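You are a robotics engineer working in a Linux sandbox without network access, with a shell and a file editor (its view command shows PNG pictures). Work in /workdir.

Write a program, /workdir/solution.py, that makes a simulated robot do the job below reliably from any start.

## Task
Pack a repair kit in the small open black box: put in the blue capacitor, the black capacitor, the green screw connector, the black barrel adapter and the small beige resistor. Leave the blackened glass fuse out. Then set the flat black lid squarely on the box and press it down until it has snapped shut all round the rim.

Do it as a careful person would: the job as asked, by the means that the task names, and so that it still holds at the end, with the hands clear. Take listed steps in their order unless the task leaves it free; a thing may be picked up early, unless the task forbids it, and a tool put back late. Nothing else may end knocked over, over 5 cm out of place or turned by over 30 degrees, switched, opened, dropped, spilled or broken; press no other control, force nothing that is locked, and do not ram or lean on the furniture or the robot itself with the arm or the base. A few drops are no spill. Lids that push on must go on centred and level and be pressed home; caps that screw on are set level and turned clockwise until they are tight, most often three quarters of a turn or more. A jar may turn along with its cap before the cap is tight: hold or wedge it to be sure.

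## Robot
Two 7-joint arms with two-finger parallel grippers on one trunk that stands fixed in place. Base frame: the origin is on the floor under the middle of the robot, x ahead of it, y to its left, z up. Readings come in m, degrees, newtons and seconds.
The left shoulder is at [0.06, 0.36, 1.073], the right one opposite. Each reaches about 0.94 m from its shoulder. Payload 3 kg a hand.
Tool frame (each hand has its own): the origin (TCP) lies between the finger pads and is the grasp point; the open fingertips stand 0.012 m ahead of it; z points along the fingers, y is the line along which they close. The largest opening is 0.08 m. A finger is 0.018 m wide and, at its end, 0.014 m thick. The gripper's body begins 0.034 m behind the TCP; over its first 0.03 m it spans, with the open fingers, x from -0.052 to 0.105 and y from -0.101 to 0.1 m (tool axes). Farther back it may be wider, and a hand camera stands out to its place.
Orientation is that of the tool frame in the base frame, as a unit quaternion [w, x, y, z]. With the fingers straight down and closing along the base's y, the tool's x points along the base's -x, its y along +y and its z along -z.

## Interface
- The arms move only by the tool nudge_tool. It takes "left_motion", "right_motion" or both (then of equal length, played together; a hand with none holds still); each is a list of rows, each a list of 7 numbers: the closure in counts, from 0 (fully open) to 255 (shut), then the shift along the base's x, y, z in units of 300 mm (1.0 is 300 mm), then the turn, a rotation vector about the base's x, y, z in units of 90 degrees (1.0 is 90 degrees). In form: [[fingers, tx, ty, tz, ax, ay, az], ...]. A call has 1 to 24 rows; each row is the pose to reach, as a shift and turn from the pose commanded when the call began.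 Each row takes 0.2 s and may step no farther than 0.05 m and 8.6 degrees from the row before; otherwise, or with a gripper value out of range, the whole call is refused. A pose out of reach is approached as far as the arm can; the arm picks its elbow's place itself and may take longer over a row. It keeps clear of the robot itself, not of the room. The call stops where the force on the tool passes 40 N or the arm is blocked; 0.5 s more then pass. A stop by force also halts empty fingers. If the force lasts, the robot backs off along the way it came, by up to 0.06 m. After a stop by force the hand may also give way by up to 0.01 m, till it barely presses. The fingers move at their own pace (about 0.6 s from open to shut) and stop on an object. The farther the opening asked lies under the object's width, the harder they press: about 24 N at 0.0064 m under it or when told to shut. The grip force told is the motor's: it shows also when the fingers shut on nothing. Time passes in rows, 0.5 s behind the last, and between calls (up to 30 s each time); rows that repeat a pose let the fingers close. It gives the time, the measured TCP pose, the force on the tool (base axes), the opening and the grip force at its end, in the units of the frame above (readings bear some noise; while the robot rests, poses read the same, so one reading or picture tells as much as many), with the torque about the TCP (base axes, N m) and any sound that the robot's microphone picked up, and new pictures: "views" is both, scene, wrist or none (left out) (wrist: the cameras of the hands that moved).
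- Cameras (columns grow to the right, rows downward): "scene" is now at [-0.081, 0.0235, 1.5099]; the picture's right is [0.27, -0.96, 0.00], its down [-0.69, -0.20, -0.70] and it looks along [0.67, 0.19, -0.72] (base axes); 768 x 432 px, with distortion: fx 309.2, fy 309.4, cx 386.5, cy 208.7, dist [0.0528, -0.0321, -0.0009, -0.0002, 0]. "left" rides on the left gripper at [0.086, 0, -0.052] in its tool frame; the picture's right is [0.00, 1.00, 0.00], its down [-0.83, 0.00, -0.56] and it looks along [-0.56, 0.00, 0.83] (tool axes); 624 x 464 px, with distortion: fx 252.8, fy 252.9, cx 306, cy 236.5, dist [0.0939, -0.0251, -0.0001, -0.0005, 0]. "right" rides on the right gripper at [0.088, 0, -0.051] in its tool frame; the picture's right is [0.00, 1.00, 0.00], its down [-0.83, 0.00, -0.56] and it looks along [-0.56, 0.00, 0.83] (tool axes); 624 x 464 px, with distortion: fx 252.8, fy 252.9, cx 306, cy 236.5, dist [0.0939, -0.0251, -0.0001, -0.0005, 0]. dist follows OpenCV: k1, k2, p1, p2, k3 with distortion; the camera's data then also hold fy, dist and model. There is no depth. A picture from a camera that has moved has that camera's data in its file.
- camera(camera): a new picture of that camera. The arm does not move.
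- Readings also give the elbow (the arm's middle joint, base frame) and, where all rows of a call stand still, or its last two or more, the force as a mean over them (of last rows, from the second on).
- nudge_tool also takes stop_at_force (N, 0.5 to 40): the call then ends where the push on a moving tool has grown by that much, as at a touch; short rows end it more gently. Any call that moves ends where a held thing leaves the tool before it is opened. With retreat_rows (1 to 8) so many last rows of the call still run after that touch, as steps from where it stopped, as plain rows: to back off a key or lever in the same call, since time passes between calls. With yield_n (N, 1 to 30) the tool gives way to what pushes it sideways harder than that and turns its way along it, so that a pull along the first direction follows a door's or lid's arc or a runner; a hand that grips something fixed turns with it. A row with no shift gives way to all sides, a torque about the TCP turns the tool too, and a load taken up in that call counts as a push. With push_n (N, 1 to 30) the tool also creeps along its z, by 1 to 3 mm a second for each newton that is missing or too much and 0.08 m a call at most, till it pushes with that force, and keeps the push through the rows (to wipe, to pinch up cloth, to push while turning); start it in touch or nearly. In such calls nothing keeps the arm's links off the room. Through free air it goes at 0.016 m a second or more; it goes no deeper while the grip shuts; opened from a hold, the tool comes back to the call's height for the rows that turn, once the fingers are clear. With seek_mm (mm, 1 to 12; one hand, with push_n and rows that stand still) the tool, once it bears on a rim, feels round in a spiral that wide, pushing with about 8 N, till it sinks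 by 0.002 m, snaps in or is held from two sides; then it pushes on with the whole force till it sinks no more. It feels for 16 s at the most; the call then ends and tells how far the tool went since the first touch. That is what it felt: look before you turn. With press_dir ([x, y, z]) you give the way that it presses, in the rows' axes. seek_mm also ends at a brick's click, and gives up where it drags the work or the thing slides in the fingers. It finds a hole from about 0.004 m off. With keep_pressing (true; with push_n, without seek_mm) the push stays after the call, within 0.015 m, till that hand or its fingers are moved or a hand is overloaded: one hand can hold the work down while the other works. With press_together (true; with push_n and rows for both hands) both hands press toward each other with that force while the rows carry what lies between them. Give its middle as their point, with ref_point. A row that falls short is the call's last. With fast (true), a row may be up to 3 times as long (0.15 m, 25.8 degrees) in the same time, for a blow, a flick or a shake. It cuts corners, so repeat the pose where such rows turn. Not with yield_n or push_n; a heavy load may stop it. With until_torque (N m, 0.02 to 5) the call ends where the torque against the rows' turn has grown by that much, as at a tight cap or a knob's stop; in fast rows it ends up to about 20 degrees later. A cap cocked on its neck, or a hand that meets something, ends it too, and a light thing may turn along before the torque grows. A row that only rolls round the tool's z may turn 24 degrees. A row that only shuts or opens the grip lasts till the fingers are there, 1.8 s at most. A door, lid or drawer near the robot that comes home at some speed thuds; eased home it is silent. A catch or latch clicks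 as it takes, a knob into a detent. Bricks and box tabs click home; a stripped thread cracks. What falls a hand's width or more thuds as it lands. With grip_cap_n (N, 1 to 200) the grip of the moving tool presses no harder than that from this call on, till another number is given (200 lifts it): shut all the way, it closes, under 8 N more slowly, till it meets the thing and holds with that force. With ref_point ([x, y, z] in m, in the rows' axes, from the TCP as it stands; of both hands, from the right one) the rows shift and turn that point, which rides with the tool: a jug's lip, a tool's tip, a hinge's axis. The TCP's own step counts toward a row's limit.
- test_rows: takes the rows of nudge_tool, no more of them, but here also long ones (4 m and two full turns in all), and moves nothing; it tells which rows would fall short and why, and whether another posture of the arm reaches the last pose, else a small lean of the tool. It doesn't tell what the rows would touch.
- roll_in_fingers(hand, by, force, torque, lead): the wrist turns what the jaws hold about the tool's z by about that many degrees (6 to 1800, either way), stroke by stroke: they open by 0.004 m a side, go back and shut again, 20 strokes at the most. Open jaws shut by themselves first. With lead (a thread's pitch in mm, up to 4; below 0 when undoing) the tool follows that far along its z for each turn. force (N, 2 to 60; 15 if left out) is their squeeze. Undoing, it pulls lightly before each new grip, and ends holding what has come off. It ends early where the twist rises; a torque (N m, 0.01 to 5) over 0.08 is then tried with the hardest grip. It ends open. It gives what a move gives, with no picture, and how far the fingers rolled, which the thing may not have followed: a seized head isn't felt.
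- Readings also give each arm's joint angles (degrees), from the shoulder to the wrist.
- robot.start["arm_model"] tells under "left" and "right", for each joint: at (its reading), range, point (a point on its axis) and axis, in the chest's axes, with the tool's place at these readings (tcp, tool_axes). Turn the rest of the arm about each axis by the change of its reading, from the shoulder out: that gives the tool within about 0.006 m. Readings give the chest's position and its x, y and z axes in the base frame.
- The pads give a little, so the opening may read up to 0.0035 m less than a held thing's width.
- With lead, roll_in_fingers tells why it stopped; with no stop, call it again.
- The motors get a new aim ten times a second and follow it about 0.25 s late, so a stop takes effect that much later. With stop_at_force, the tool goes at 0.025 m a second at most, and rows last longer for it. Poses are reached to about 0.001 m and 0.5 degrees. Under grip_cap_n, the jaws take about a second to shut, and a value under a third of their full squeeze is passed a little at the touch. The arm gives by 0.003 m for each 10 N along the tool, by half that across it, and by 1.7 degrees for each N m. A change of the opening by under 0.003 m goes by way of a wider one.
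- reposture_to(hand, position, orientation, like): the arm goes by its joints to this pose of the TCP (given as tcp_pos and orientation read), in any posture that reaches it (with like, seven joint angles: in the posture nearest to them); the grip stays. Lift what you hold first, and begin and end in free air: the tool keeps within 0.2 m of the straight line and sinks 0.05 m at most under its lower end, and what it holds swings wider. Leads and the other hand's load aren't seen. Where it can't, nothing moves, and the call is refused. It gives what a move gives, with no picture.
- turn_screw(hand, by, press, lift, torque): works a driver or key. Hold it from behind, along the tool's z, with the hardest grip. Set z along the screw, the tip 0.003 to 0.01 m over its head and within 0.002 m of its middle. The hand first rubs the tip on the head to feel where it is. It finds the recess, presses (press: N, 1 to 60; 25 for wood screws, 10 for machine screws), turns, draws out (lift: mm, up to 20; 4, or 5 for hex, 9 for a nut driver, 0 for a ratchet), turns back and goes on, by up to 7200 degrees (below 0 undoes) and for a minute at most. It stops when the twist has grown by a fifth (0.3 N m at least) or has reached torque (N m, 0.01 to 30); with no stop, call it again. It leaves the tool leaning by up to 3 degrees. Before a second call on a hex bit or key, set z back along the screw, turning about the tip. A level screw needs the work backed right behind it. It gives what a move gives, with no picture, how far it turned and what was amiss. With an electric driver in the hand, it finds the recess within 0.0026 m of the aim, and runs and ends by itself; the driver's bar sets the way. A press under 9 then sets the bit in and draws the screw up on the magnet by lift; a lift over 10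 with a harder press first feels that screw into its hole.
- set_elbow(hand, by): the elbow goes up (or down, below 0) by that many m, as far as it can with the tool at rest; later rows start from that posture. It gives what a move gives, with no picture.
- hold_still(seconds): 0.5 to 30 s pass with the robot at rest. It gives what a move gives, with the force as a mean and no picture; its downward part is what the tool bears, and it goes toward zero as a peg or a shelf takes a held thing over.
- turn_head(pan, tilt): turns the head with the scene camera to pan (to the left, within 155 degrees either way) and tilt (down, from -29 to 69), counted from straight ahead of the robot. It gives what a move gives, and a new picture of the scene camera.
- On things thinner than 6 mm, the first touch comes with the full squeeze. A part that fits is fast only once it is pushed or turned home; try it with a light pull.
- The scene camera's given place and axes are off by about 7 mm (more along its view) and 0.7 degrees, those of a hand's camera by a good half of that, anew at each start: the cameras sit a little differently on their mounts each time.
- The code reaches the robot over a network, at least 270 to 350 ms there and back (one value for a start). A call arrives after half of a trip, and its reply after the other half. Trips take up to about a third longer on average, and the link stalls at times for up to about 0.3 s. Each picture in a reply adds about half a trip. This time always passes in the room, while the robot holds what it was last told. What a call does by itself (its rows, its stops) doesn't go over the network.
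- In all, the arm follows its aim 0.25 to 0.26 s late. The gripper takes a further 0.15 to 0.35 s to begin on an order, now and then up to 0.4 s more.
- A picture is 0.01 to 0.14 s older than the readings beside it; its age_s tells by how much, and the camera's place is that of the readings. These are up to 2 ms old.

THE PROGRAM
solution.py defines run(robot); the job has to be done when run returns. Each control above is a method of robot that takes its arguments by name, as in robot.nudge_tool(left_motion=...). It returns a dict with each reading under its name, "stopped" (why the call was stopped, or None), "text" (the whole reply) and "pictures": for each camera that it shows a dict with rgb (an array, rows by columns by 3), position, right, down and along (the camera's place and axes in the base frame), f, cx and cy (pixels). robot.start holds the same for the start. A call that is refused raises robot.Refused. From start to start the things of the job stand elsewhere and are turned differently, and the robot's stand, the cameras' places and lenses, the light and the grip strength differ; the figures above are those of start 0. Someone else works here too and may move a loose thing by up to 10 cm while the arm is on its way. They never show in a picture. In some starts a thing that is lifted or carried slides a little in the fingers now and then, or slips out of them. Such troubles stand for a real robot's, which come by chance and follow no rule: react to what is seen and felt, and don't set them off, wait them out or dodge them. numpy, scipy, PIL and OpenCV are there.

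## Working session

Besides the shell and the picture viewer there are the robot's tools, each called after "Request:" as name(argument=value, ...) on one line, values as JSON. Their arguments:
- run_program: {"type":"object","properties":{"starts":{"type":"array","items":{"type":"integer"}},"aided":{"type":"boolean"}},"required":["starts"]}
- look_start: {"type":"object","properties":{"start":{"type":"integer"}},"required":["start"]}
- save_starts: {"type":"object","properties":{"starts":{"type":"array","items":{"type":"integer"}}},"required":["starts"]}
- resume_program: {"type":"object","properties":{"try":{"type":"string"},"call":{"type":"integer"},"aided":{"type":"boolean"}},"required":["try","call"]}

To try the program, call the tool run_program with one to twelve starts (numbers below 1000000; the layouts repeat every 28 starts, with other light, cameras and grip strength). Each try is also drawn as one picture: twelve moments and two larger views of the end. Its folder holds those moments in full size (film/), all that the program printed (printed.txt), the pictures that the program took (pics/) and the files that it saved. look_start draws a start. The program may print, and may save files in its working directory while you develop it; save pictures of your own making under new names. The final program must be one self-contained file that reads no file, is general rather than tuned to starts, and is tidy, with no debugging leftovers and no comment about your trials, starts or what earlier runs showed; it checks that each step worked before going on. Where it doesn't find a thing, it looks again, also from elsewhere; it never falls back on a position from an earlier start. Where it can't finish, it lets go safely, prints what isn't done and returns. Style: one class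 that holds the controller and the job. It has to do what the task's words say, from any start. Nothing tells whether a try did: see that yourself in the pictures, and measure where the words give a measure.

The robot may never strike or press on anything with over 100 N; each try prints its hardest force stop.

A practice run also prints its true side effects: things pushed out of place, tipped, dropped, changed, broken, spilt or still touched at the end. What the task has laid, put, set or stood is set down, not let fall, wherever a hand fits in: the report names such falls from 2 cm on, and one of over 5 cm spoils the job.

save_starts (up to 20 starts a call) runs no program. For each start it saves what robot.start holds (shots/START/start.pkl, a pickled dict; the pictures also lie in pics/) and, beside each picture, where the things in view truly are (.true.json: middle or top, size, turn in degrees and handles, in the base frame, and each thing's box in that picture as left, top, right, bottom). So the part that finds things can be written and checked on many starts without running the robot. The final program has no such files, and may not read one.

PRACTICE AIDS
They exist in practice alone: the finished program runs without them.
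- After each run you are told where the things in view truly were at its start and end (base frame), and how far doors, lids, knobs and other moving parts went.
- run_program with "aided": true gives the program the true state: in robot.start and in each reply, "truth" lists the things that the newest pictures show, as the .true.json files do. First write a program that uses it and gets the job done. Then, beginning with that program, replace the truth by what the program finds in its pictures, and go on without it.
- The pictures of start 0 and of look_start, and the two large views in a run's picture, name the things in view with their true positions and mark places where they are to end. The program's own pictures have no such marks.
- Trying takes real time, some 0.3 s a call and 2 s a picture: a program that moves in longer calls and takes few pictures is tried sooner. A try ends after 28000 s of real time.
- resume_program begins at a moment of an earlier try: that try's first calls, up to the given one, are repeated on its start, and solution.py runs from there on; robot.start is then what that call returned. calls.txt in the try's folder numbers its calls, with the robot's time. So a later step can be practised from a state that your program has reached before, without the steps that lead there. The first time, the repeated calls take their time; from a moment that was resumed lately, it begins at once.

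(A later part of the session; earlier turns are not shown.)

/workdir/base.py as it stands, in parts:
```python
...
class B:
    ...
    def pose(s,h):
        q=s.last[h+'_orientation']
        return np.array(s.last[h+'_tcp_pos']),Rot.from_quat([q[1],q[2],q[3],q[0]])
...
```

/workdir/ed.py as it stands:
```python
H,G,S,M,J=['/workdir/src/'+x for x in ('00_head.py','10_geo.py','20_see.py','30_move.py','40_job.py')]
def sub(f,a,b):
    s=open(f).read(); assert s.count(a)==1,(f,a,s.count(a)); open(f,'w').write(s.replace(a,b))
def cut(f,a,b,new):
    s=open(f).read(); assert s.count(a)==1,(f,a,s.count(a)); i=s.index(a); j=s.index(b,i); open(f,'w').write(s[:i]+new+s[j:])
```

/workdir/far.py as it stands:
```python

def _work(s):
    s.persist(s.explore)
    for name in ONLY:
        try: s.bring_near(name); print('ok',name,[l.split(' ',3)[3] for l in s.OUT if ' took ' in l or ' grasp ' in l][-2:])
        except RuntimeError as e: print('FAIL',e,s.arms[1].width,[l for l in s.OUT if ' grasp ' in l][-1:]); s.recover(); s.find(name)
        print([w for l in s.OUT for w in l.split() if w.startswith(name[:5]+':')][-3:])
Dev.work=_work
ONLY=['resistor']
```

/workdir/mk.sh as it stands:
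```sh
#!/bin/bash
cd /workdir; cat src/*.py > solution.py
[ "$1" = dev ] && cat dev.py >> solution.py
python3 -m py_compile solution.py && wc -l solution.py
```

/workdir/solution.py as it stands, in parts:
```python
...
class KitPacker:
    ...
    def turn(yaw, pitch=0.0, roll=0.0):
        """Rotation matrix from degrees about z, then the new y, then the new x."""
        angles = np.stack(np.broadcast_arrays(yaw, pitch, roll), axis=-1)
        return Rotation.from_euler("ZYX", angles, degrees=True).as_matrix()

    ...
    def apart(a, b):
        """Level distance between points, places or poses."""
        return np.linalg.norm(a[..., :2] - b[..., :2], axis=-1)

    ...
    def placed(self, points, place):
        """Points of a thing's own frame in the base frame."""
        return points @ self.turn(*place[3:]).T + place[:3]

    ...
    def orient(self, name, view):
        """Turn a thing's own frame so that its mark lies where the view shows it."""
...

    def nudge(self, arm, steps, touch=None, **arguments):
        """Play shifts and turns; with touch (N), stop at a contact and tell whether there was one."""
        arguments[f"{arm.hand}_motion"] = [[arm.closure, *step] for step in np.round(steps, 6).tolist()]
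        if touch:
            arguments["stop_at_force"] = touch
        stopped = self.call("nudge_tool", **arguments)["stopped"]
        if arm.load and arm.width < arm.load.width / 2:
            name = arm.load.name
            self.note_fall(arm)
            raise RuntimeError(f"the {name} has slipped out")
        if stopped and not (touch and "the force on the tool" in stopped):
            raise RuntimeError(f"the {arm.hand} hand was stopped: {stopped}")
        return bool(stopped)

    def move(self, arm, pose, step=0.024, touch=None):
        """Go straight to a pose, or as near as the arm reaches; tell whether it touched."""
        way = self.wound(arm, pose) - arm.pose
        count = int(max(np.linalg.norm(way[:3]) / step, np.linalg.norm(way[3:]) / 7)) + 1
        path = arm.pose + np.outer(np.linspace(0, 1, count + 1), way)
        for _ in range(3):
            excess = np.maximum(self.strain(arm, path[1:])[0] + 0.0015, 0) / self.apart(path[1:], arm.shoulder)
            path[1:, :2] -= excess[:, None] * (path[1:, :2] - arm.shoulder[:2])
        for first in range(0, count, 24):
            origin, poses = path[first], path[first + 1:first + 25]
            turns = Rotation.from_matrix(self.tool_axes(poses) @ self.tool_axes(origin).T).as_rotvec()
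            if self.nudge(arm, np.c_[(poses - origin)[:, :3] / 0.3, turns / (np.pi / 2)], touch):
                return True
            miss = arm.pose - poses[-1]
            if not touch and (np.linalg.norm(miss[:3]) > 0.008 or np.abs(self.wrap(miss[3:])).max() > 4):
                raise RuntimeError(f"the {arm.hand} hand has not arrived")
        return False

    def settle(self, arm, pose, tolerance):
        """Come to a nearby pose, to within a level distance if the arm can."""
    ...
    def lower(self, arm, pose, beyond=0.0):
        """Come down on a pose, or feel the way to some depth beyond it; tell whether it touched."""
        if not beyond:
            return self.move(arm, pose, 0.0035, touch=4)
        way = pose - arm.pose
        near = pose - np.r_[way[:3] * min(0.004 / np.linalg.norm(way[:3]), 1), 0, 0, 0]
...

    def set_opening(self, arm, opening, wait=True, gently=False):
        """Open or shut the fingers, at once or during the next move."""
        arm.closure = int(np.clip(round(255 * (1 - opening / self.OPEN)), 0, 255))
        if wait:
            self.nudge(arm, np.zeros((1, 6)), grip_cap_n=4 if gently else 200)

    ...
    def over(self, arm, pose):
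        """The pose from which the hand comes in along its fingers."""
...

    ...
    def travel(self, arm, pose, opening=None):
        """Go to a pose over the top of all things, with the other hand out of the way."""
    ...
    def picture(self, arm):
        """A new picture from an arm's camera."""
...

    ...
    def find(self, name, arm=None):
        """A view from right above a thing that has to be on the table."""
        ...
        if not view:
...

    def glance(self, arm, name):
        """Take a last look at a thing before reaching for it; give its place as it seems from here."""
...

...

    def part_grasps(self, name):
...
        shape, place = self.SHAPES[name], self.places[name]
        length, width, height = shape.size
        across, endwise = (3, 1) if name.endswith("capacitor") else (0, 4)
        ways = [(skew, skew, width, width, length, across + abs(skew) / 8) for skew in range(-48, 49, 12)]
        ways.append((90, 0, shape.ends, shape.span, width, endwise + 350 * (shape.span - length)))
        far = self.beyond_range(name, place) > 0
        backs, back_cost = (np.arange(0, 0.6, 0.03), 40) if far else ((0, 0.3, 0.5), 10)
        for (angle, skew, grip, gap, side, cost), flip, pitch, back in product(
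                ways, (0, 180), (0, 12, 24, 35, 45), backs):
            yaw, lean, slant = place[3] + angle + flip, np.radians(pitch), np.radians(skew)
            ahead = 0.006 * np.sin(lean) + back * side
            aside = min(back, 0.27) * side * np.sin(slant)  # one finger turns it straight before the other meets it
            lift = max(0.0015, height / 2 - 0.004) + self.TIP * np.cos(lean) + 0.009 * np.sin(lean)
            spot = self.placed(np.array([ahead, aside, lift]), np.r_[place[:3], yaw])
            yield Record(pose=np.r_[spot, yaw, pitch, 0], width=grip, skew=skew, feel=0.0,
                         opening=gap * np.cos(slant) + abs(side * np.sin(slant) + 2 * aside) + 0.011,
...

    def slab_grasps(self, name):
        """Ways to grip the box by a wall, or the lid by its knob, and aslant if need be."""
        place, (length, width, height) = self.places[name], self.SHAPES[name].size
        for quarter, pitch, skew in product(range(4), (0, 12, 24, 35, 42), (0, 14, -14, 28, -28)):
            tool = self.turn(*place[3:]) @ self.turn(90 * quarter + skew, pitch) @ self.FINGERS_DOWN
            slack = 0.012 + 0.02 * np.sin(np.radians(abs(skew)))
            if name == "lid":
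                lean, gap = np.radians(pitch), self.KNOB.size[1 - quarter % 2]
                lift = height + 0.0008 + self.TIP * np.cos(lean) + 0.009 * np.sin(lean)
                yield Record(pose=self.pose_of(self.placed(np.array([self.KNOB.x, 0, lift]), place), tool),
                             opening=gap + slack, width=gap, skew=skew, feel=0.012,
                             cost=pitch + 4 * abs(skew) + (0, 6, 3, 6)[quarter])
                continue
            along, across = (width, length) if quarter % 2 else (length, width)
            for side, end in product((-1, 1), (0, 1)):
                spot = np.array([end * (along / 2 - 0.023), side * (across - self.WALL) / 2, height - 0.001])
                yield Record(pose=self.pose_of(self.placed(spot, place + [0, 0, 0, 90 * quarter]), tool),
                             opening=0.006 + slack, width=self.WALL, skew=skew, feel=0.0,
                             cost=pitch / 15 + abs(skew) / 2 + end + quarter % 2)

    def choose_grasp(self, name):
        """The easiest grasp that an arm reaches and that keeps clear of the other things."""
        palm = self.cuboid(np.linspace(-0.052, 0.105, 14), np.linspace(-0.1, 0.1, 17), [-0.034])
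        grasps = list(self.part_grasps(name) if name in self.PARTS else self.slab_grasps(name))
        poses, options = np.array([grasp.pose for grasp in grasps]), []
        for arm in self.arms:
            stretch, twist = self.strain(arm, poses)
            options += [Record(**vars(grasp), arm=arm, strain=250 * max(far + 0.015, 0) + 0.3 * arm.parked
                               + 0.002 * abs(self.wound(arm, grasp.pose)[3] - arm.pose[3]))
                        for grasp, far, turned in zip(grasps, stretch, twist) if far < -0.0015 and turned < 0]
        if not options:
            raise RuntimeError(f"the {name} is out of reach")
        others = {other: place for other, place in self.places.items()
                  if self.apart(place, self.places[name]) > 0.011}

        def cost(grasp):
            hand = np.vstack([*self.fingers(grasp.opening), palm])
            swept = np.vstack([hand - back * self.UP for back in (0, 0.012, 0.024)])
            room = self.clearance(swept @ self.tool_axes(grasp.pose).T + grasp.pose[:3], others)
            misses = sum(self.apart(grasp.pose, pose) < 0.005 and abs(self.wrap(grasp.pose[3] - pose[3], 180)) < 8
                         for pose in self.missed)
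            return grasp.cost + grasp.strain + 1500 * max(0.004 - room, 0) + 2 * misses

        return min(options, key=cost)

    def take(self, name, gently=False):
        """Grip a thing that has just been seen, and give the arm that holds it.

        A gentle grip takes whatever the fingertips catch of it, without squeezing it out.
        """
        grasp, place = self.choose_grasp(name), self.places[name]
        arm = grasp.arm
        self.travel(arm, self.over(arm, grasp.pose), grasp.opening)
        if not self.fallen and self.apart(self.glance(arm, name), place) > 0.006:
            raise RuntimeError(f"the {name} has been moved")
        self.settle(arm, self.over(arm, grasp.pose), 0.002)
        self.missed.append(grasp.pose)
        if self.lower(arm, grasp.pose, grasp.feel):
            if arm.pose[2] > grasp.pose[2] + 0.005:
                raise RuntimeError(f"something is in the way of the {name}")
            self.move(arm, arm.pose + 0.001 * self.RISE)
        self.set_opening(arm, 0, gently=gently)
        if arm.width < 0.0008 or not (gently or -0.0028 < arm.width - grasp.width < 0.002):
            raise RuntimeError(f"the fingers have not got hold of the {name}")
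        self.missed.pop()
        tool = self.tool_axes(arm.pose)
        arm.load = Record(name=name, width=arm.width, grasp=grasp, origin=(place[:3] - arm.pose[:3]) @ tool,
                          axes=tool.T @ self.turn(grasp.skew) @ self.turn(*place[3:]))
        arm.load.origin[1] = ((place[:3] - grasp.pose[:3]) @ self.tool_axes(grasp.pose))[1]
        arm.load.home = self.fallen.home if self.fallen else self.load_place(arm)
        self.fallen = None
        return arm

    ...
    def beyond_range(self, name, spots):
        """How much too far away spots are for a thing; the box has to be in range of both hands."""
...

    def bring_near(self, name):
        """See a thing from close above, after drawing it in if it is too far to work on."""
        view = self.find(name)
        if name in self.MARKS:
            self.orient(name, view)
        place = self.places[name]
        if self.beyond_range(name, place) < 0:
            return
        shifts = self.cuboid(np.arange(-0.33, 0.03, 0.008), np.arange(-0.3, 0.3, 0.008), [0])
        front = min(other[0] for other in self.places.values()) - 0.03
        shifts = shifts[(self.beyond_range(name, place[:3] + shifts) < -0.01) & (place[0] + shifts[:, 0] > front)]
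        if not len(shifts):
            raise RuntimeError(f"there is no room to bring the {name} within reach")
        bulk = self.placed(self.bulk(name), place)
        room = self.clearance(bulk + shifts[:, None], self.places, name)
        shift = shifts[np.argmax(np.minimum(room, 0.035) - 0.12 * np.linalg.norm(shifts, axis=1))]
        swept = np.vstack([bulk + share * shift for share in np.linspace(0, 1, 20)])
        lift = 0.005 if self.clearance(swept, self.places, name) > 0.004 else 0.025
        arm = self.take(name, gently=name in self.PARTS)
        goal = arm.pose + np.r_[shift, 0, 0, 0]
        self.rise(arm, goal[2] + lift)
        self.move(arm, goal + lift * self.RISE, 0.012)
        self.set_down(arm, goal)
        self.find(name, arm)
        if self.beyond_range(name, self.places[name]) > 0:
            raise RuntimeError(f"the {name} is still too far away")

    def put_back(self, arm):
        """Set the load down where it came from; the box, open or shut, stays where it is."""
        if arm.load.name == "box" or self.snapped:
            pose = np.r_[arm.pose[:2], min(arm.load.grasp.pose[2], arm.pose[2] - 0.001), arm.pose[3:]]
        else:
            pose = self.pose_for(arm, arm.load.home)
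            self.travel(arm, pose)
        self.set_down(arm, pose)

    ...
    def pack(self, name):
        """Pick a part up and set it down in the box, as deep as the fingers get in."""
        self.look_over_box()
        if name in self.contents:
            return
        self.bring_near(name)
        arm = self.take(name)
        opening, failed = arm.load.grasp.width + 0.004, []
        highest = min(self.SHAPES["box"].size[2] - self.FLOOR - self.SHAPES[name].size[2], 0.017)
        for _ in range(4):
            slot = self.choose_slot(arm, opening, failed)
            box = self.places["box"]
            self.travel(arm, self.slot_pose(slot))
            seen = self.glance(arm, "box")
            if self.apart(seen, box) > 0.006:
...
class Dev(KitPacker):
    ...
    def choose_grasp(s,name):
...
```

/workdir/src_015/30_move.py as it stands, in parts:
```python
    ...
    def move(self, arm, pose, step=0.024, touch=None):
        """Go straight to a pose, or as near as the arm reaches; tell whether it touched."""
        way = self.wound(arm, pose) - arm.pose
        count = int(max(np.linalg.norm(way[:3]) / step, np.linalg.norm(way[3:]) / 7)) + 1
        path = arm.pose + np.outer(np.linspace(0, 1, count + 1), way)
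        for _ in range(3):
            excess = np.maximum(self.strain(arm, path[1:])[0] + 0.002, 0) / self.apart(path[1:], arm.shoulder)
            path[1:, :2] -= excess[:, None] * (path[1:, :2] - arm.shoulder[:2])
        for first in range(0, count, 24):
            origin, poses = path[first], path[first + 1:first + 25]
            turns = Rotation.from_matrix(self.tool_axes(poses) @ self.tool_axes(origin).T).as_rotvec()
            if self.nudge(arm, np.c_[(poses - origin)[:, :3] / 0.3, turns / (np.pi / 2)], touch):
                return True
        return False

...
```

```bash
cd /workdir && cat > far2.py <<'E'

_so=Dev.set_opening
def so(s,arm,opening,wait=True,gently=False):
    if not gently: return _so(s,arm,opening,wait)
    o=[np.round(arm.pose[:3],4).tolist()]
    for w in (0.03,0.024,0.02,0.0165,0.013,0.0095,0.006,0.002):
        _so(s,arm,w); s.picture(arm)
        t=[t for t in s.truth if 'resis' in t['name']]
        if t: t=t[0]; o.append('%.1f:%.0f,%.0f,%.0f,%d,%d'%(arm.width*1000,*np.array(t['centre'])*1000-[950,249,744],t['yaw']%360,t['tilt']))
    print(*o)
Dev.set_opening=so
E
cat far2.py >> solution.py
```

```text
(no output)
```

Request:
run_program(starts=[28052,28220,28304], aided=true)

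```text
start 28052: the program ran to its end; ended at 99 s after 55 calls; force stops 0; side effects: none; picture: runs/048_start28052/film.png
truly, at the start (base frame, m): capacitor middle [0.75, 0.187, 0.748], turned 0.0 degrees; project box middle [0.615, -0.053, 0.756], turned -145.0 degrees; capacitor middle [0.84, 0.188, 0.748], turned 0.0 degrees; screw connector middle [0.594, 0.267, 0.745], turned -63.0 degrees; barrel adapter middle [0.71, -0.038, 0.746], turned 0.0 degrees; small resistor middle [0.95, 0.249, 0.744], turned 130.0 degrees; microfibre cloth middle [0.811, 0.521, 0.743]; project box lid middle [0.8, -0.12, 0.744], turned 0.0 degrees
truly, at the end (base frame, m): capacitor middle [0.75, 0.187, 0.748], turned 0.0 degrees; project box middle [0.615, -0.053, 0.756], turned -145.0 degrees; capacitor middle [0.84, 0.188, 0.748], turned 0.0 degrees; screw connector middle [0.594, 0.267, 0.745], turned -63.0 degrees; barrel adapter middle [0.71, -0.038, 0.746], turned 0.0 degrees; small resistor middle [0.961, 0.244, 0.744], turned -177.0 degrees; microfibre cloth middle [0.811, 0.521, 0.743]; project box lid middle [0.8, -0.12, 0.744], turned 0.0 degrees
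[0.9395, 0.244, 0.7582] 29.9:0,-2,0,141,0 23.8:1,-8,0,147,0 20.1:1,-8,0,147,0 17.0:1,-8,0,147,0 13.1:1,-9,0,149,0 9.1:9,-5,0,186,0 6.1:9,-5,0,186,0 2.0:11,-5,0,183,0
FAIL the resistor is still too far away 0.0796 ['54 grasp resistor left [0.9402, 0.2451, 0.7564, 177.0, 45.0, 0.0] skew 48 open 0.0402 w 0.009']
['resis:e0.3,-1.6,3.0', 'resis:e-1.0,-1.1,3.0', 'resis:e-0.7,-1.3,-3.0']
clock 98 cpu 4 pics 20

start 28220: the program ran to its end; ended at 95 s after 52 calls; force stops 1, the hardest at 40 N; side effects: none; picture: runs/048_start28220/film.png
truly, at the start (base frame, m): capacitor middle [0.75, 0.187, 0.748], turned 0.0 degrees; project box middle [0.615, -0.053, 0.756], turned -145.0 degrees; capacitor middle [0.84, 0.188, 0.748], turned 0.0 degrees; screw connector middle [0.594, 0.267, 0.745], turned -63.0 degrees; barrel adapter middle [0.71, -0.038, 0.746], turned 0.0 degrees; small resistor middle [0.95, 0.249, 0.744], turned 130.0 degrees; project box lid middle [0.8, -0.12, 0.744], turned 0.0 degrees
truly, at the end (base frame, m): capacitor middle [0.75, 0.187, 0.748], turned 0.0 degrees; project box middle [0.621, -0.121, 0.756], turned -147.0 degrees; capacitor middle [0.84, 0.188, 0.748], turned 0.0 degrees; barrel adapter middle [0.71, -0.038, 0.746], turned 0.0 degrees; small resistor middle [0.923, 0.246, 0.744], turned 177.0 degrees; microfibre cloth middle [0.811, 0.521, 0.743]; project box lid middle [0.8, -0.12, 0.744], turned 0.0 degrees
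[0.9388, 0.2509, 0.7551] 30.3:0,0,0,130,0 24.0:0,-1,0,132,0 20.1:1,-3,0,137,0 17.1:2,-3,0,137,0 12.9:5,1,0,169,0 9.2:6,1,0,176,0 7.9:6,1,1,176,2 7.9:6,1,1,176,2
ok resistor ['left [0.9401, 0.2459, 0.7562, 177.0, 45.0, 0.0] skew 48 open 0.0402 w 0.009', '0.0079 [-1.3189, 4.8953, -1.0492]']
['resis:e-0.9,-0.1,-1.0', 'resis:e-0.6,0.4,-1.0', 'resis:e-1.1,0.3,0.0']
clock 94 cpu 3 pics 18

start 28304: the program ran to its end; ended at 94 s after 50 calls; force stops 0; side effects: none; picture: runs/048_start28304/film.png
truly, at the start (base frame, m): capacitor middle [0.75, 0.187, 0.748], turned 0.0 degrees; project box middle [0.615, -0.053, 0.756], turned -145.0 degrees; capacitor middle [0.84, 0.188, 0.748], turned 0.0 degrees; screw connector middle [0.594, 0.267, 0.745], turned -63.0 degrees; barrel adapter middle [0.71, -0.038, 0.746], turned 0.0 degrees; small resistor middle [0.95, 0.249, 0.744], turned 130.0 degrees; project box lid middle [0.8, -0.12, 0.744], turned 0.0 degrees
truly, at the end (base frame, m): capacitor middle [0.75, 0.187, 0.748], turned 0.0 degrees; project box middle [0.615, -0.053, 0.756], turned -145.0 degrees; capacitor middle [0.84, 0.188, 0.748], turned 0.0 degrees; screw connector middle [0.594, 0.267, 0.745], turned -63.0 degrees; barrel adapter middle [0.71, -0.038, 0.746], turned 0.0 degrees; small resistor middle [0.925, 0.239, 0.744], turned 176.0 degrees; microfibre cloth middle [0.811, 0.521, 0.743]; project box lid middle [0.8, -0.12, 0.744], turned 0.0 degrees
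[0.9391, 0.246, 0.755] 30.0:1,-2,0,135,0 24.2:3,-6,0,146,0 20.4:3,-6,0,146,0 17.1:3,-6,0,146,0 12.8:4,-7,0,151,0 9.0:9,-4,0,178,0 8.3:9,-4,1,176,1 7.8:9,-4,1,176,1
ok resistor ['left [0.9402, 0.2457, 0.7562, 177.0, 45.0, 0.0] skew 48 open 0.0402 w 0.009', '0.0078 [-1.1367, 0.1605, -1.2492]']
['resis:e-0.7,-0.3,-1.0', 'resis:e-0.4,0.2,-1.0', 'resis:e-1.0,0.1,1.0']
clock 93 cpu 3 pics 18
```

```bash
cd /workdir && python3 - <<'E'
from ed import *
sub(M,'''touch=None, **arguments):
        """Play shifts and turns; with touch (N), stop at a contact and tell whether there was one."""
        arguments[f"{arm.hand}_motion"] = [[arm.closure, *step] for step in np.round(steps, 6).tolist()]
''','''touch=None):
        """Play shifts and turns; with touch (N), stop at a contact and tell whether there was one."""
        arguments = {f"{arm.hand}_motion": [[arm.closure, *step] for step in np.round(steps, 6).tolist()]}
''')
sub(M,"wait=True, gently=False","wait=True")
sub(M,", grip_cap_n=4 if gently else 200","")
sub(M,"[0] + 0.0015, 0)","[0] + 0.002, 0)")
sub(J,"if far < -0.0015 and turned < 0]","if far < -0.003 and turned < 0]")
cut(J,"    def part_grasps","    def slab_grasps",'''    def part_grasps(self, name):
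        """Ways to grip a small part: across it or by its ends, and aslant or off its middle if need be."""
        shape, place = self.SHAPES[name], self.places[name]
        length, width, height = shape.size
        across, endwise = (3, 1) if name.endswith("capacitor") else (0, 4)
        ways = [(skew, skew, width, np.abs(self.turn(skew)[0]) @ [width, shape.ends, 0], length,
                 across + abs(skew) / 8) for skew in range(-48, 49, 12)]
        ways.append((90, 0, shape.ends, shape.span, width, endwise + 350 * (shape.span - length)))
        far = self.beyond_range(name, place) > 0
        backs, back_cost = (np.linspace(0, 0.6, 16), 40) if far else ((0, 0.3, 0.5), 10)
        for (angle, skew, grip, gap, side, cost), flip, pitch, back in product(
                ways, (0, 180), (0, 12, 24, 35, 45), backs):
            yaw, lean = place[3] + angle + flip, np.radians(pitch)
            ahead = 0.006 * np.sin(lean) + back * side
            lift = max(0.0015, height / 2 - 0.004) + self.TIP * np.cos(lean) + 0.009 * np.sin(lean)
            spot = self.placed(np.array([ahead, 0, lift]), np.r_[place[:3], yaw])
            yield Record(pose=np.r_[spot, yaw, pitch, 0], width=grip, skew=skew, feel=0.0,
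                         opening=gap + 0.011, cost=cost + pitch / 15 + back_cost * back)

''')
cut(J,"    def take(self","        self.missed.pop()",'''    def reach_for(self, name, grasp):
        """Bring the open fingers down round a thing that has just been seen."""
        arm, place = grasp.arm, self.places[name]
        self.travel(arm, self.over(arm, grasp.pose), grasp.opening)
        if not self.fallen and self.apart(self.glance(arm, name), place) > 0.006:
            raise RuntimeError(f"the {name} has been moved")
        self.settle(arm, self.over(arm, grasp.pose), 0.002)
        if self.lower(arm, grasp.pose, grasp.feel):
            if arm.pose[2] > grasp.pose[2] + 0.005:
                self.missed.append(grasp.pose)
                raise RuntimeError(f"something is in the way of the {name}")
            self.move(arm, arm.pose + 0.001 * self.RISE)

    def take(self, name):
        """Grip a thing that has just been seen, and give the arm that holds it."""
        grasp, place = self.choose_grasp(name), self.places[name]
        arm = grasp.arm
        self.reach_for(name, grasp)
        self.set_opening(arm, 0)
        if not max(grasp.width - 0.0028, 0.0008) < arm.width < grasp.width + 0.002:
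            self.missed.append(grasp.pose)
            raise RuntimeError(f"the fingers have not got hold of the {name}")
''')
sub(J,"        self.missed.pop()\n","")
cut(J,"    def bring_near","        shifts = self.cuboid",'''    def straighten(self, name, grasp):
        """Sweep a far part's near end round toward the arm; a grip aslant would squeeze it away."""
        arm, ahead, aside = grasp.arm, *self.turn(grasp.pose[3]).T[:2]
        self.reach_for(name, grasp)
        swing = (self.SHAPES[name].ends / 2 + 0.008) * np.sin(np.radians(grasp.skew))
        to_touch = 0.0055 * np.sign(swing) * aside
        for shift in (to_touch, to_touch + swing * aside + abs(swing) / 2 * ahead):
            self.move(arm, grasp.pose + np.r_[shift, 0, 0, 0], 0.002, touch=4)
        self.move(arm, self.over(arm, arm.pose), 0.012)

    def draw_in(self, name):
        """Move a thing to a free spot within range."""
        place = self.places[name]
''')
sub(J,"arm = self.take(name, gently=name in self.PARTS)","arm = self.take(name)")
cut(J,"        self.find(name, arm)\n        if self.beyond_range","    def put_back",'''
    def bring_near(self, name):
        """See a thing from close above, after drawing it in if it is too far to work on."""
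        arm = None
        for _ in range(4):
            view = self.find(name, arm)
            if name in self.MARKS:
                self.orient(name, view)
            if self.beyond_range(name, self.places[name]) < 0:
                return
            grasp = self.choose_grasp(name)
            if name in self.PARTS and abs(grasp.skew) > 20:
                self.straighten(name, grasp)
            else:
                self.draw_in(name)
            arm = grasp.arm
        raise RuntimeError(f"the {name} is still too far away")

''')
sub(J,"arm, ahead, aside = grasp.arm, *self.turn(grasp.pose[3]).T[:2]","arm, (inward, aside, _) = grasp.arm, self.turn(grasp.pose[3]).T")
sub(J,"abs(swing) / 2 * ahead","abs(swing) / 2 * inward")
s=open('far.py').read().replace("        print([w for","""        print([(t['centre'][:2],t['yaw']) for x in s.LOG[-4:] for t in pickle.loads(x)['truth'] if 'resis' in t['name']])\n        #print([w for"""); open('far.py','w').write(s)
E
./mk.sh dev; cat far.py >> solution.py
```

```text
1238 solution.py
```

Request:
run_program(starts=[765432,28052,28080,28220,28248,28304], aided=true)

```text
start 765432: the program ran to its end; ended at 82 s after 36 calls; force stops 0; side effects: none; picture: runs/049_start765432/film.png
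truly, at the start (base frame, m): capacitor middle [0.75, 0.187, 0.748], turned 0.0 degrees; project box middle [0.615, -0.053, 0.756], turned -145.0 degrees; capacitor middle [0.84, 0.188, 0.748], turned 0.0 degrees; screw connector middle [0.594, 0.267, 0.745], turned -63.0 degrees; barrel adapter middle [0.71, -0.038, 0.746], turned 0.0 degrees; small resistor middle [0.95, 0.249, 0.744], turned 130.0 degrees; project box lid middle [0.8, -0.12, 0.744], turned 0.0 degrees; microfibre cloth middle [0.811, 0.521, 0.743]
truly, at the end (base frame, m): capacitor middle [0.75, 0.187, 0.748], turned 0.0 degrees; project box middle [0.615, -0.053, 0.756], turned -145.0 degrees; capacitor middle [0.84, 0.188, 0.748], turned 0.0 degrees; barrel adapter middle [0.71, -0.038, 0.746], turned 0.0 degrees; small resistor middle [0.891, 0.291, 0.744], turned 132.0 degrees; microfibre cloth middle [0.811, 0.521, 0.743]; project box lid middle [0.8, -0.12, 0.744], turned 0.0 degrees
ok resistor ['left [0.9386, 0.2514, 0.7561, 177.0, 45.0, 0.0] skew 48 open 0.0423 w 0.009']
[([0.95, 0.249], 130.0), ([0.891, 0.291], 132.0), ([0.891, 0.291], 132.0), ([0.891, 0.291], 132.0)]
clock 81 cpu 3 pics 12

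start 28052: the program ran to its end; ended at 91 s after 43 calls; force stops 0; side effects: none; picture: runs/049_start28052/film.png
truly, at the start (base frame, m): capacitor middle [0.75, 0.187, 0.748], turned 0.0 degrees; project box middle [0.615, -0.053, 0.756], turned -145.0 degrees; capacitor middle [0.84, 0.188, 0.748], turned 0.0 degrees; screw connector middle [0.594, 0.267, 0.745], turned -63.0 degrees; barrel adapter middle [0.71, -0.038, 0.746], turned 0.0 degrees; small resistor middle [0.95, 0.249, 0.744], turned 130.0 degrees; microfibre cloth middle [0.811, 0.521, 0.743]; project box lid middle [0.8, -0.12, 0.744], turned 0.0 degrees
truly, at the end (base frame, m): capacitor middle [0.75, 0.187, 0.748], turned 0.0 degrees; project box middle [0.615, -0.053, 0.756], turned -145.0 degrees; capacitor middle [0.84, 0.188, 0.748], turned 0.0 degrees; screw connector middle [0.594, 0.267, 0.745], turned -63.0 degrees; barrel adapter middle [0.71, -0.038, 0.746], turned 0.0 degrees; small resistor middle [0.919, 0.25, 0.744], turned 170.0 degrees; microfibre cloth middle [0.811, 0.521, 0.743]; project box lid middle [0.8, -0.12, 0.744], turned 0.0 degrees
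ok resistor ['left [0.9381, 0.2416, 0.7566, 171.0, 45.0, 0.0] skew 12 open 0.0269 w 0.009', '0.0077 [0.2504, -1.4259, 0.0508]']
[([0.95, 0.249], 130.0), ([0.952, 0.241], 160.0), ([0.952, 0.241], 160.0), ([0.919, 0.25], 170.0)]
clock 91 cpu 3 pics 12

start 28080: the program ran to its end; ended at 97 s after 43 calls; force stops 0; side effects: none; picture: runs/049_start28080/film.png
truly, at the start (base frame, m): capacitor middle [0.75, 0.187, 0.748], turned 0.0 degrees; project box middle [0.615, -0.053, 0.756], turned -145.0 degrees; capacitor middle [0.84, 0.188, 0.748], turned 0.0 degrees; screw connector middle [0.594, 0.267, 0.745], turned -63.0 degrees; barrel adapter middle [0.71, -0.038, 0.746], turned 0.0 degrees; small resistor middle [0.95, 0.249, 0.744], turned 130.0 degrees; project box lid middle [0.8, -0.12, 0.744], turned 0.0 degrees; microfibre cloth middle [0.811, 0.521, 0.743]; blackened fuse middle [0.93, -0.03, 0.743], turned 0.0 degrees
truly, at the end (base frame, m): capacitor middle [0.75, 0.187, 0.748], turned 0.0 degrees; project box middle [0.615, -0.053, 0.756], turned -145.0 degrees; capacitor middle [0.84, 0.188, 0.748], turned 0.0 degrees; barrel adapter middle [0.71, -0.038, 0.746], turned 0.0 degrees; small resistor middle [0.919, 0.237, 0.744], turned 170.0 degrees; microfibre cloth middle [0.811, 0.521, 0.743]; project box lid middle [0.8, -0.12, 0.744], turned 0.0 degrees
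ok resistor ['left [0.9381, 0.2446, 0.7563, 168.0, 45.0, 0.0] skew 12 open 0.0269 w 0.009', '0.008 [0.478, -0.1955, -0.2492]']
[([0.95, 0.249], 130.0), ([0.951, 0.241], 158.0), ([0.951, 0.241], 158.0), ([0.919, 0.237], 170.0)]
clock 96 cpu 3 pics 12

start 28220: the program ran to its end; ended at 96 s after 45 calls; force stops 0; side effects: none; picture: runs/049_start28220/film.png
truly, at the start (base frame, m): capacitor middle [0.75, 0.187, 0.748], turned 0.0 degrees; project box middle [0.615, -0.053, 0.756], turned -145.0 degrees; capacitor middle [0.84, 0.188, 0.748], turned 0.0 degrees; screw connector middle [0.594, 0.267, 0.745], turned -63.0 degrees; barrel adapter middle [0.71, -0.038, 0.746], turned 0.0 degrees; small resistor middle [0.95, 0.249, 0.744], turned 130.0 degrees; project box lid middle [0.8, -0.12, 0.744], turned 0.0 degrees
truly, at the end (base frame, m): capacitor middle [0.75, 0.187, 0.748], turned 0.0 degrees; project box middle [0.615, -0.053, 0.756], turned -145.0 degrees; capacitor middle [0.84, 0.188, 0.748], turned 0.0 degrees; barrel adapter middle [0.71, -0.038, 0.746], turned 0.0 degrees; small resistor middle [0.92, 0.245, 0.744], turned 173.0 degrees; microfibre cloth middle [0.811, 0.521, 0.743]; project box lid middle [0.8, -0.12, 0.744], turned 0.0 degrees
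ok resistor ['left [0.9382, 0.2422, 0.7562, 171.0, 45.0, 0.0] skew 12 open 0.0269 w 0.009', '0.0076 [0.6768, 0.1127, 0.0508]']
[([0.95, 0.249], 130.0), ([0.952, 0.24], 160.0), ([0.952, 0.24], 160.0), ([0.92, 0.245], 173.0)]
clock 95 cpu 3 pics 12

start 28248: the program ran to its end; ended at 92 s after 44 calls; force stops 0; side effects: none; picture: runs/049_start28248/film.png
truly, at the start (base frame, m): capacitor middle [0.75, 0.187, 0.748], turned 0.0 degrees; project box middle [0.615, -0.053, 0.756], turned -145.0 degrees; capacitor middle [0.84, 0.188, 0.748], turned 0.0 degrees; screw connector middle [0.594, 0.267, 0.745], turned -63.0 degrees; barrel adapter middle [0.71, -0.038, 0.746], turned 0.0 degrees; small resistor middle [0.95, 0.249, 0.744], turned 130.0 degrees; microfibre cloth middle [0.811, 0.521, 0.743]; project box lid middle [0.8, -0.12, 0.744], turned 0.0 degrees
truly, at the end (base frame, m): capacitor middle [0.75, 0.187, 0.748], turned 0.0 degrees; project box middle [0.615, -0.053, 0.756], turned -145.0 degrees; capacitor middle [0.84, 0.188, 0.748], turned 0.0 degrees; screw connector middle [0.594, 0.267, 0.745], turned -63.0 degrees; barrel adapter middle [0.71, -0.038, 0.746], turned 0.0 degrees; small resistor middle [0.919, 0.259, 0.744], turned 173.0 degrees; microfibre cloth middle [0.811, 0.521, 0.743]; project box lid middle [0.8, -0.12, 0.744], turned 0.0 degrees
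ok resistor ['left [0.9378, 0.2414, 0.7564, 174.0, 45.0, 0.0] skew 12 open 0.0269 w 0.009', '0.0077 [0.3327, 0.6497, -1.1492]']
[([0.95, 0.249], 130.0), ([0.952, 0.241], 165.0), ([0.952, 0.241], 165.0), ([0.919, 0.259], 173.0)]
clock 91 cpu 3 pics 12

start 28304: the program ran to its end; ended at 94 s after 43 calls; force stops 0; side effects: none; picture: runs/049_start28304/film.png
truly, at the start (base frame, m): capacitor middle [0.75, 0.187, 0.748], turned 0.0 degrees; project box middle [0.615, -0.053, 0.756], turned -145.0 degrees; capacitor middle [0.84, 0.188, 0.748], turned 0.0 degrees; screw connector middle [0.594, 0.267, 0.745], turned -63.0 degrees; barrel adapter middle [0.71, -0.038, 0.746], turned 0.0 degrees; small resistor middle [0.95, 0.249, 0.744], turned 130.0 degrees; project box lid middle [0.8, -0.12, 0.744], turned 0.0 degrees
truly, at the end (base frame, m): capacitor middle [0.75, 0.187, 0.748], turned 0.0 degrees; project box middle [0.615, -0.053, 0.756], turned -145.0 degrees; capacitor middle [0.84, 0.188, 0.748], turned 0.0 degrees; screw connector middle [0.594, 0.267, 0.745], turned -63.0 degrees; barrel adapter middle [0.71, -0.038, 0.746], turned 0.0 degrees; small resistor middle [0.919, 0.246, 0.744], turned 171.0 degrees; microfibre cloth middle [0.811, 0.521, 0.743]; project box lid middle [0.8, -0.12, 0.744], turned 0.0 degrees
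ok resistor ['left [0.9379, 0.2436, 0.7562, 171.0, 45.0, 0.0] skew 12 open 0.0269 w 0.009', '0.0078 [-0.3277, 0.9, -0.9492]']
[([0.95, 0.249], 130.0), ([0.952, 0.242], 159.0), ([0.952, 0.242], 159.0), ([0.919, 0.246], 171.0)]
clock 93 cpu 3 pics 12
```

```bash
cd /workdir && python3 - <<'E'
from ed import *
sub(J,"abs(swing) / 2 * inward","abs(swing) * inward")
E
./mk.sh dev; cat far.py >> solution.py
```

```text
1238 solution.py
```

Request:
run_program(starts=[765432,28052,28220,28248], aided=true)

```text
start 765432: the program ran to its end; ended at 157 s after 70 calls; force stops 0; side effects: none; picture: runs/050_start765432/film.png
truly, at the start (base frame, m): capacitor middle [0.75, 0.187, 0.748], turned 0.0 degrees; project box middle [0.615, -0.053, 0.756], turned -145.0 degrees; capacitor middle [0.84, 0.188, 0.748], turned 0.0 degrees; screw connector middle [0.594, 0.267, 0.745], turned -63.0 degrees; barrel adapter middle [0.71, -0.038, 0.746], turned 0.0 degrees; small resistor middle [0.95, 0.249, 0.744], turned 130.0 degrees; project box lid middle [0.8, -0.12, 0.744], turned 0.0 degrees; microfibre cloth middle [0.811, 0.521, 0.743]
truly, at the end (base frame, m): capacitor middle [0.75, 0.187, 0.748], turned 0.0 degrees; project box middle [0.66, -0.089, 0.756], turned -146.0 degrees; capacitor middle [0.84, 0.188, 0.748], turned 0.0 degrees; small resistor middle [0.949, 0.241, 0.744], turned 158.0 degrees; microfibre cloth middle [0.811, 0.521, 0.743]; project box lid middle [0.8, -0.12, 0.744], turned 0.0 degrees
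Setback: the spot where the table was felt is not bare.
FAIL the resistor is still too far away 0.0334 ['140 grasp resistor left [0.9388, 0.2472, 0.7565, 171.0, 45.0, 0.0] skew 24 open 0.0331 w 0.009']
[([0.95, 0.246], 138.0), ([0.949, 0.244], 148.0), ([0.949, 0.244], 148.0), ([0.949, 0.241], 158.0)]
clock 156 cpu 4 pics 19

start 28052: the program ran to its end; ended at 125 s after 61 calls; force stops 1, the hardest at 40 N; side effects: none; picture: runs/050_start28052/film.png
truly, at the start (base frame, m): capacitor middle [0.75, 0.187, 0.748], turned 0.0 degrees; project box middle [0.615, -0.053, 0.756], turned -145.0 degrees; capacitor middle [0.84, 0.188, 0.748], turned 0.0 degrees; screw connector middle [0.594, 0.267, 0.745], turned -63.0 degrees; barrel adapter middle [0.71, -0.038, 0.746], turned 0.0 degrees; small resistor middle [0.95, 0.249, 0.744], turned 130.0 degrees; microfibre cloth middle [0.811, 0.521, 0.743]; project box lid middle [0.8, -0.12, 0.744], turned 0.0 degrees
truly, at the end (base frame, m): capacitor middle [0.75, 0.187, 0.748], turned 0.0 degrees; project box middle [0.615, -0.053, 0.756], turned -145.0 degrees; capacitor middle [0.84, 0.188, 0.748], turned 0.0 degrees; screw connector middle [0.594, 0.267, 0.745], turned -63.0 degrees; barrel adapter middle [0.71, -0.038, 0.746], turned 0.0 degrees; small resistor middle [0.919, 0.243, 0.744], turned 178.0 degrees; microfibre cloth middle [0.811, 0.521, 0.743]; project box lid middle [0.8, -0.12, 0.744], turned 0.0 degrees
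FAIL the resistor is still too far away 0.0268 ['103 grasp resistor left [0.9375, 0.2389, 0.7564, 177.0, 45.0, 0.0] skew 12 open 0.0269 w 0.009']
[([0.952, 0.244], 152.0), ([0.951, 0.239], 165.0), ([0.951, 0.239], 165.0), ([0.919, 0.243], 178.0)]
clock 124 cpu 4 pics 16

start 28220: the program ran to its end; ended at 80 s after 38 calls; force stops 0; side effects: none; picture: runs/050_start28220/film.png
truly, at the start (base frame, m): capacitor middle [0.75, 0.187, 0.748], turned 0.0 degrees; project box middle [0.615, -0.053, 0.756], turned -145.0 degrees; capacitor middle [0.84, 0.188, 0.748], turned 0.0 degrees; screw connector middle [0.594, 0.267, 0.745], turned -63.0 degrees; barrel adapter middle [0.71, -0.038, 0.746], turned 0.0 degrees; small resistor middle [0.95, 0.249, 0.744], turned 130.0 degrees; project box lid middle [0.8, -0.12, 0.744], turned 0.0 degrees
truly, at the end (base frame, m): capacitor middle [0.75, 0.187, 0.748], turned 0.0 degrees; project box middle [0.615, -0.053, 0.756], turned -145.0 degrees; capacitor middle [0.84, 0.188, 0.748], turned 0.0 degrees; barrel adapter middle [0.71, -0.038, 0.746], turned 0.0 degrees; small resistor middle [0.975, 0.164, 0.744], turned 122.0 degrees; blackened fuse middle [0.93, -0.03, 0.743], turned 0.0 degrees; project box lid middle [0.8, -0.12, 0.744], turned 0.0 degrees; microfibre cloth middle [0.811, 0.521, 0.743]
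FAIL the resistor is out of reach 0.0801 ['57 grasp resistor left [0.9387, 0.2494, 0.7564, 177.0, 45.0, 0.0] skew 48 open 0.0423 w 0.009']
[([0.95, 0.249], 130.0), ([0.975, 0.164], 122.0), ([0.975, 0.164], 122.0), ([0.975, 0.164], 122.0)]
clock 80 cpu 3 pics 12

start 28248: the program ran to its end; ended at 124 s after 60 calls; force stops 0; side effects: none; picture: runs/050_start28248/film.png
truly, at the start (base frame, m): capacitor middle [0.75, 0.187, 0.748], turned 0.0 degrees; project box middle [0.615, -0.053, 0.756], turned -145.0 degrees; capacitor middle [0.84, 0.188, 0.748], turned 0.0 degrees; screw connector middle [0.594, 0.267, 0.745], turned -63.0 degrees; barrel adapter middle [0.71, -0.038, 0.746], turned 0.0 degrees; small resistor middle [0.95, 0.249, 0.744], turned 130.0 degrees; microfibre cloth middle [0.811, 0.521, 0.743]; project box lid middle [0.8, -0.12, 0.744], turned 0.0 degrees
truly, at the end (base frame, m): capacitor middle [0.75, 0.187, 0.748], turned 0.0 degrees; project box middle [0.615, -0.053, 0.756], turned -145.0 degrees; capacitor middle [0.84, 0.188, 0.748], turned 0.0 degrees; screw connector middle [0.594, 0.267, 0.745], turned -63.0 degrees; barrel adapter middle [0.71, -0.038, 0.746], turned 0.0 degrees; small resistor middle [0.917, 0.251, 0.744], turned 173.0 degrees; microfibre cloth middle [0.811, 0.521, 0.743]; project box lid middle [0.8, -0.12, 0.744], turned 0.0 degrees
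FAIL the resistor is still too far away 0.0273 ['103 grasp resistor left [0.9379, 0.2402, 0.7563, 174.0, 45.0, 0.0] skew 12 open 0.0269 w 0.009']
[([0.951, 0.243], 151.0), ([0.95, 0.24], 162.0), ([0.95, 0.24], 162.0), ([0.917, 0.251], 173.0)]
clock 124 cpu 4 pics 16
```

```bash
cd /workdir && python3 - <<'E'
from ed import *
sub(J,"abs(swing) * inward","abs(swing) / 2 * inward")
import random
random.seed(7); L=list(range(28))*3; random.shuffle(L)
N=[28*random.randrange(2000,35000)+l for l in L]
for i in range(0,84,12): print(N[i:i+12],[n%28 for n in N[i:i+12]])
E
./mk.sh dev
```

```text
[334901, 953252, 829809, 127935, 198414, 631708, 680130, 698583, 967415, 893132, 182168, 227743] [21, 20, 1, 3, 6, 0, 10, 11, 15, 16, 0, 19]
[551324, 925976, 175253, 167345, 624125, 873754, 578244, 763934, 692770, 97404, 903221, 708270] [4, 16, 1, 17, 5, 14, 16, 10, 22, 20, 25, 10]
[364388, 270857, 961929, 164185, 456415, 583441, 293329, 510379, 786143, 773410, 967115, 203861] [24, 13, 17, 21, 15, 5, 1, 23, 15, 22, 23, 21]
[361283, 880260, 793025, 565844, 307270, 846009, 566892, 818054, 714359, 754122, 479434, 332931] [27, 24, 9, 20, 26, 17, 4, 6, 23, 26, 18, 11]
[208271, 379346, 333623, 481641, 484173, 78120, 945901, 390603, 538141, 573330, 63516, 323330] [7, 2, 3, 13, 25, 0, 5, 3, 9, 2, 12, 14]
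[824775, 733580, 640664, 286291, 155090, 893942, 775994, 786444, 788141, 779239, 245991, 939600] [7, 8, 24, 19, 26, 14, 2, 8, 25, 27, 11, 4]
[790831, 170220, 405755, 179582, 439086, 864540, 353820, 257721, 679986, 152482, 243871, 56433] [27, 8, 7, 18, 18, 12, 12, 9, 6, 22, 19, 13]
1238 solution.py
```

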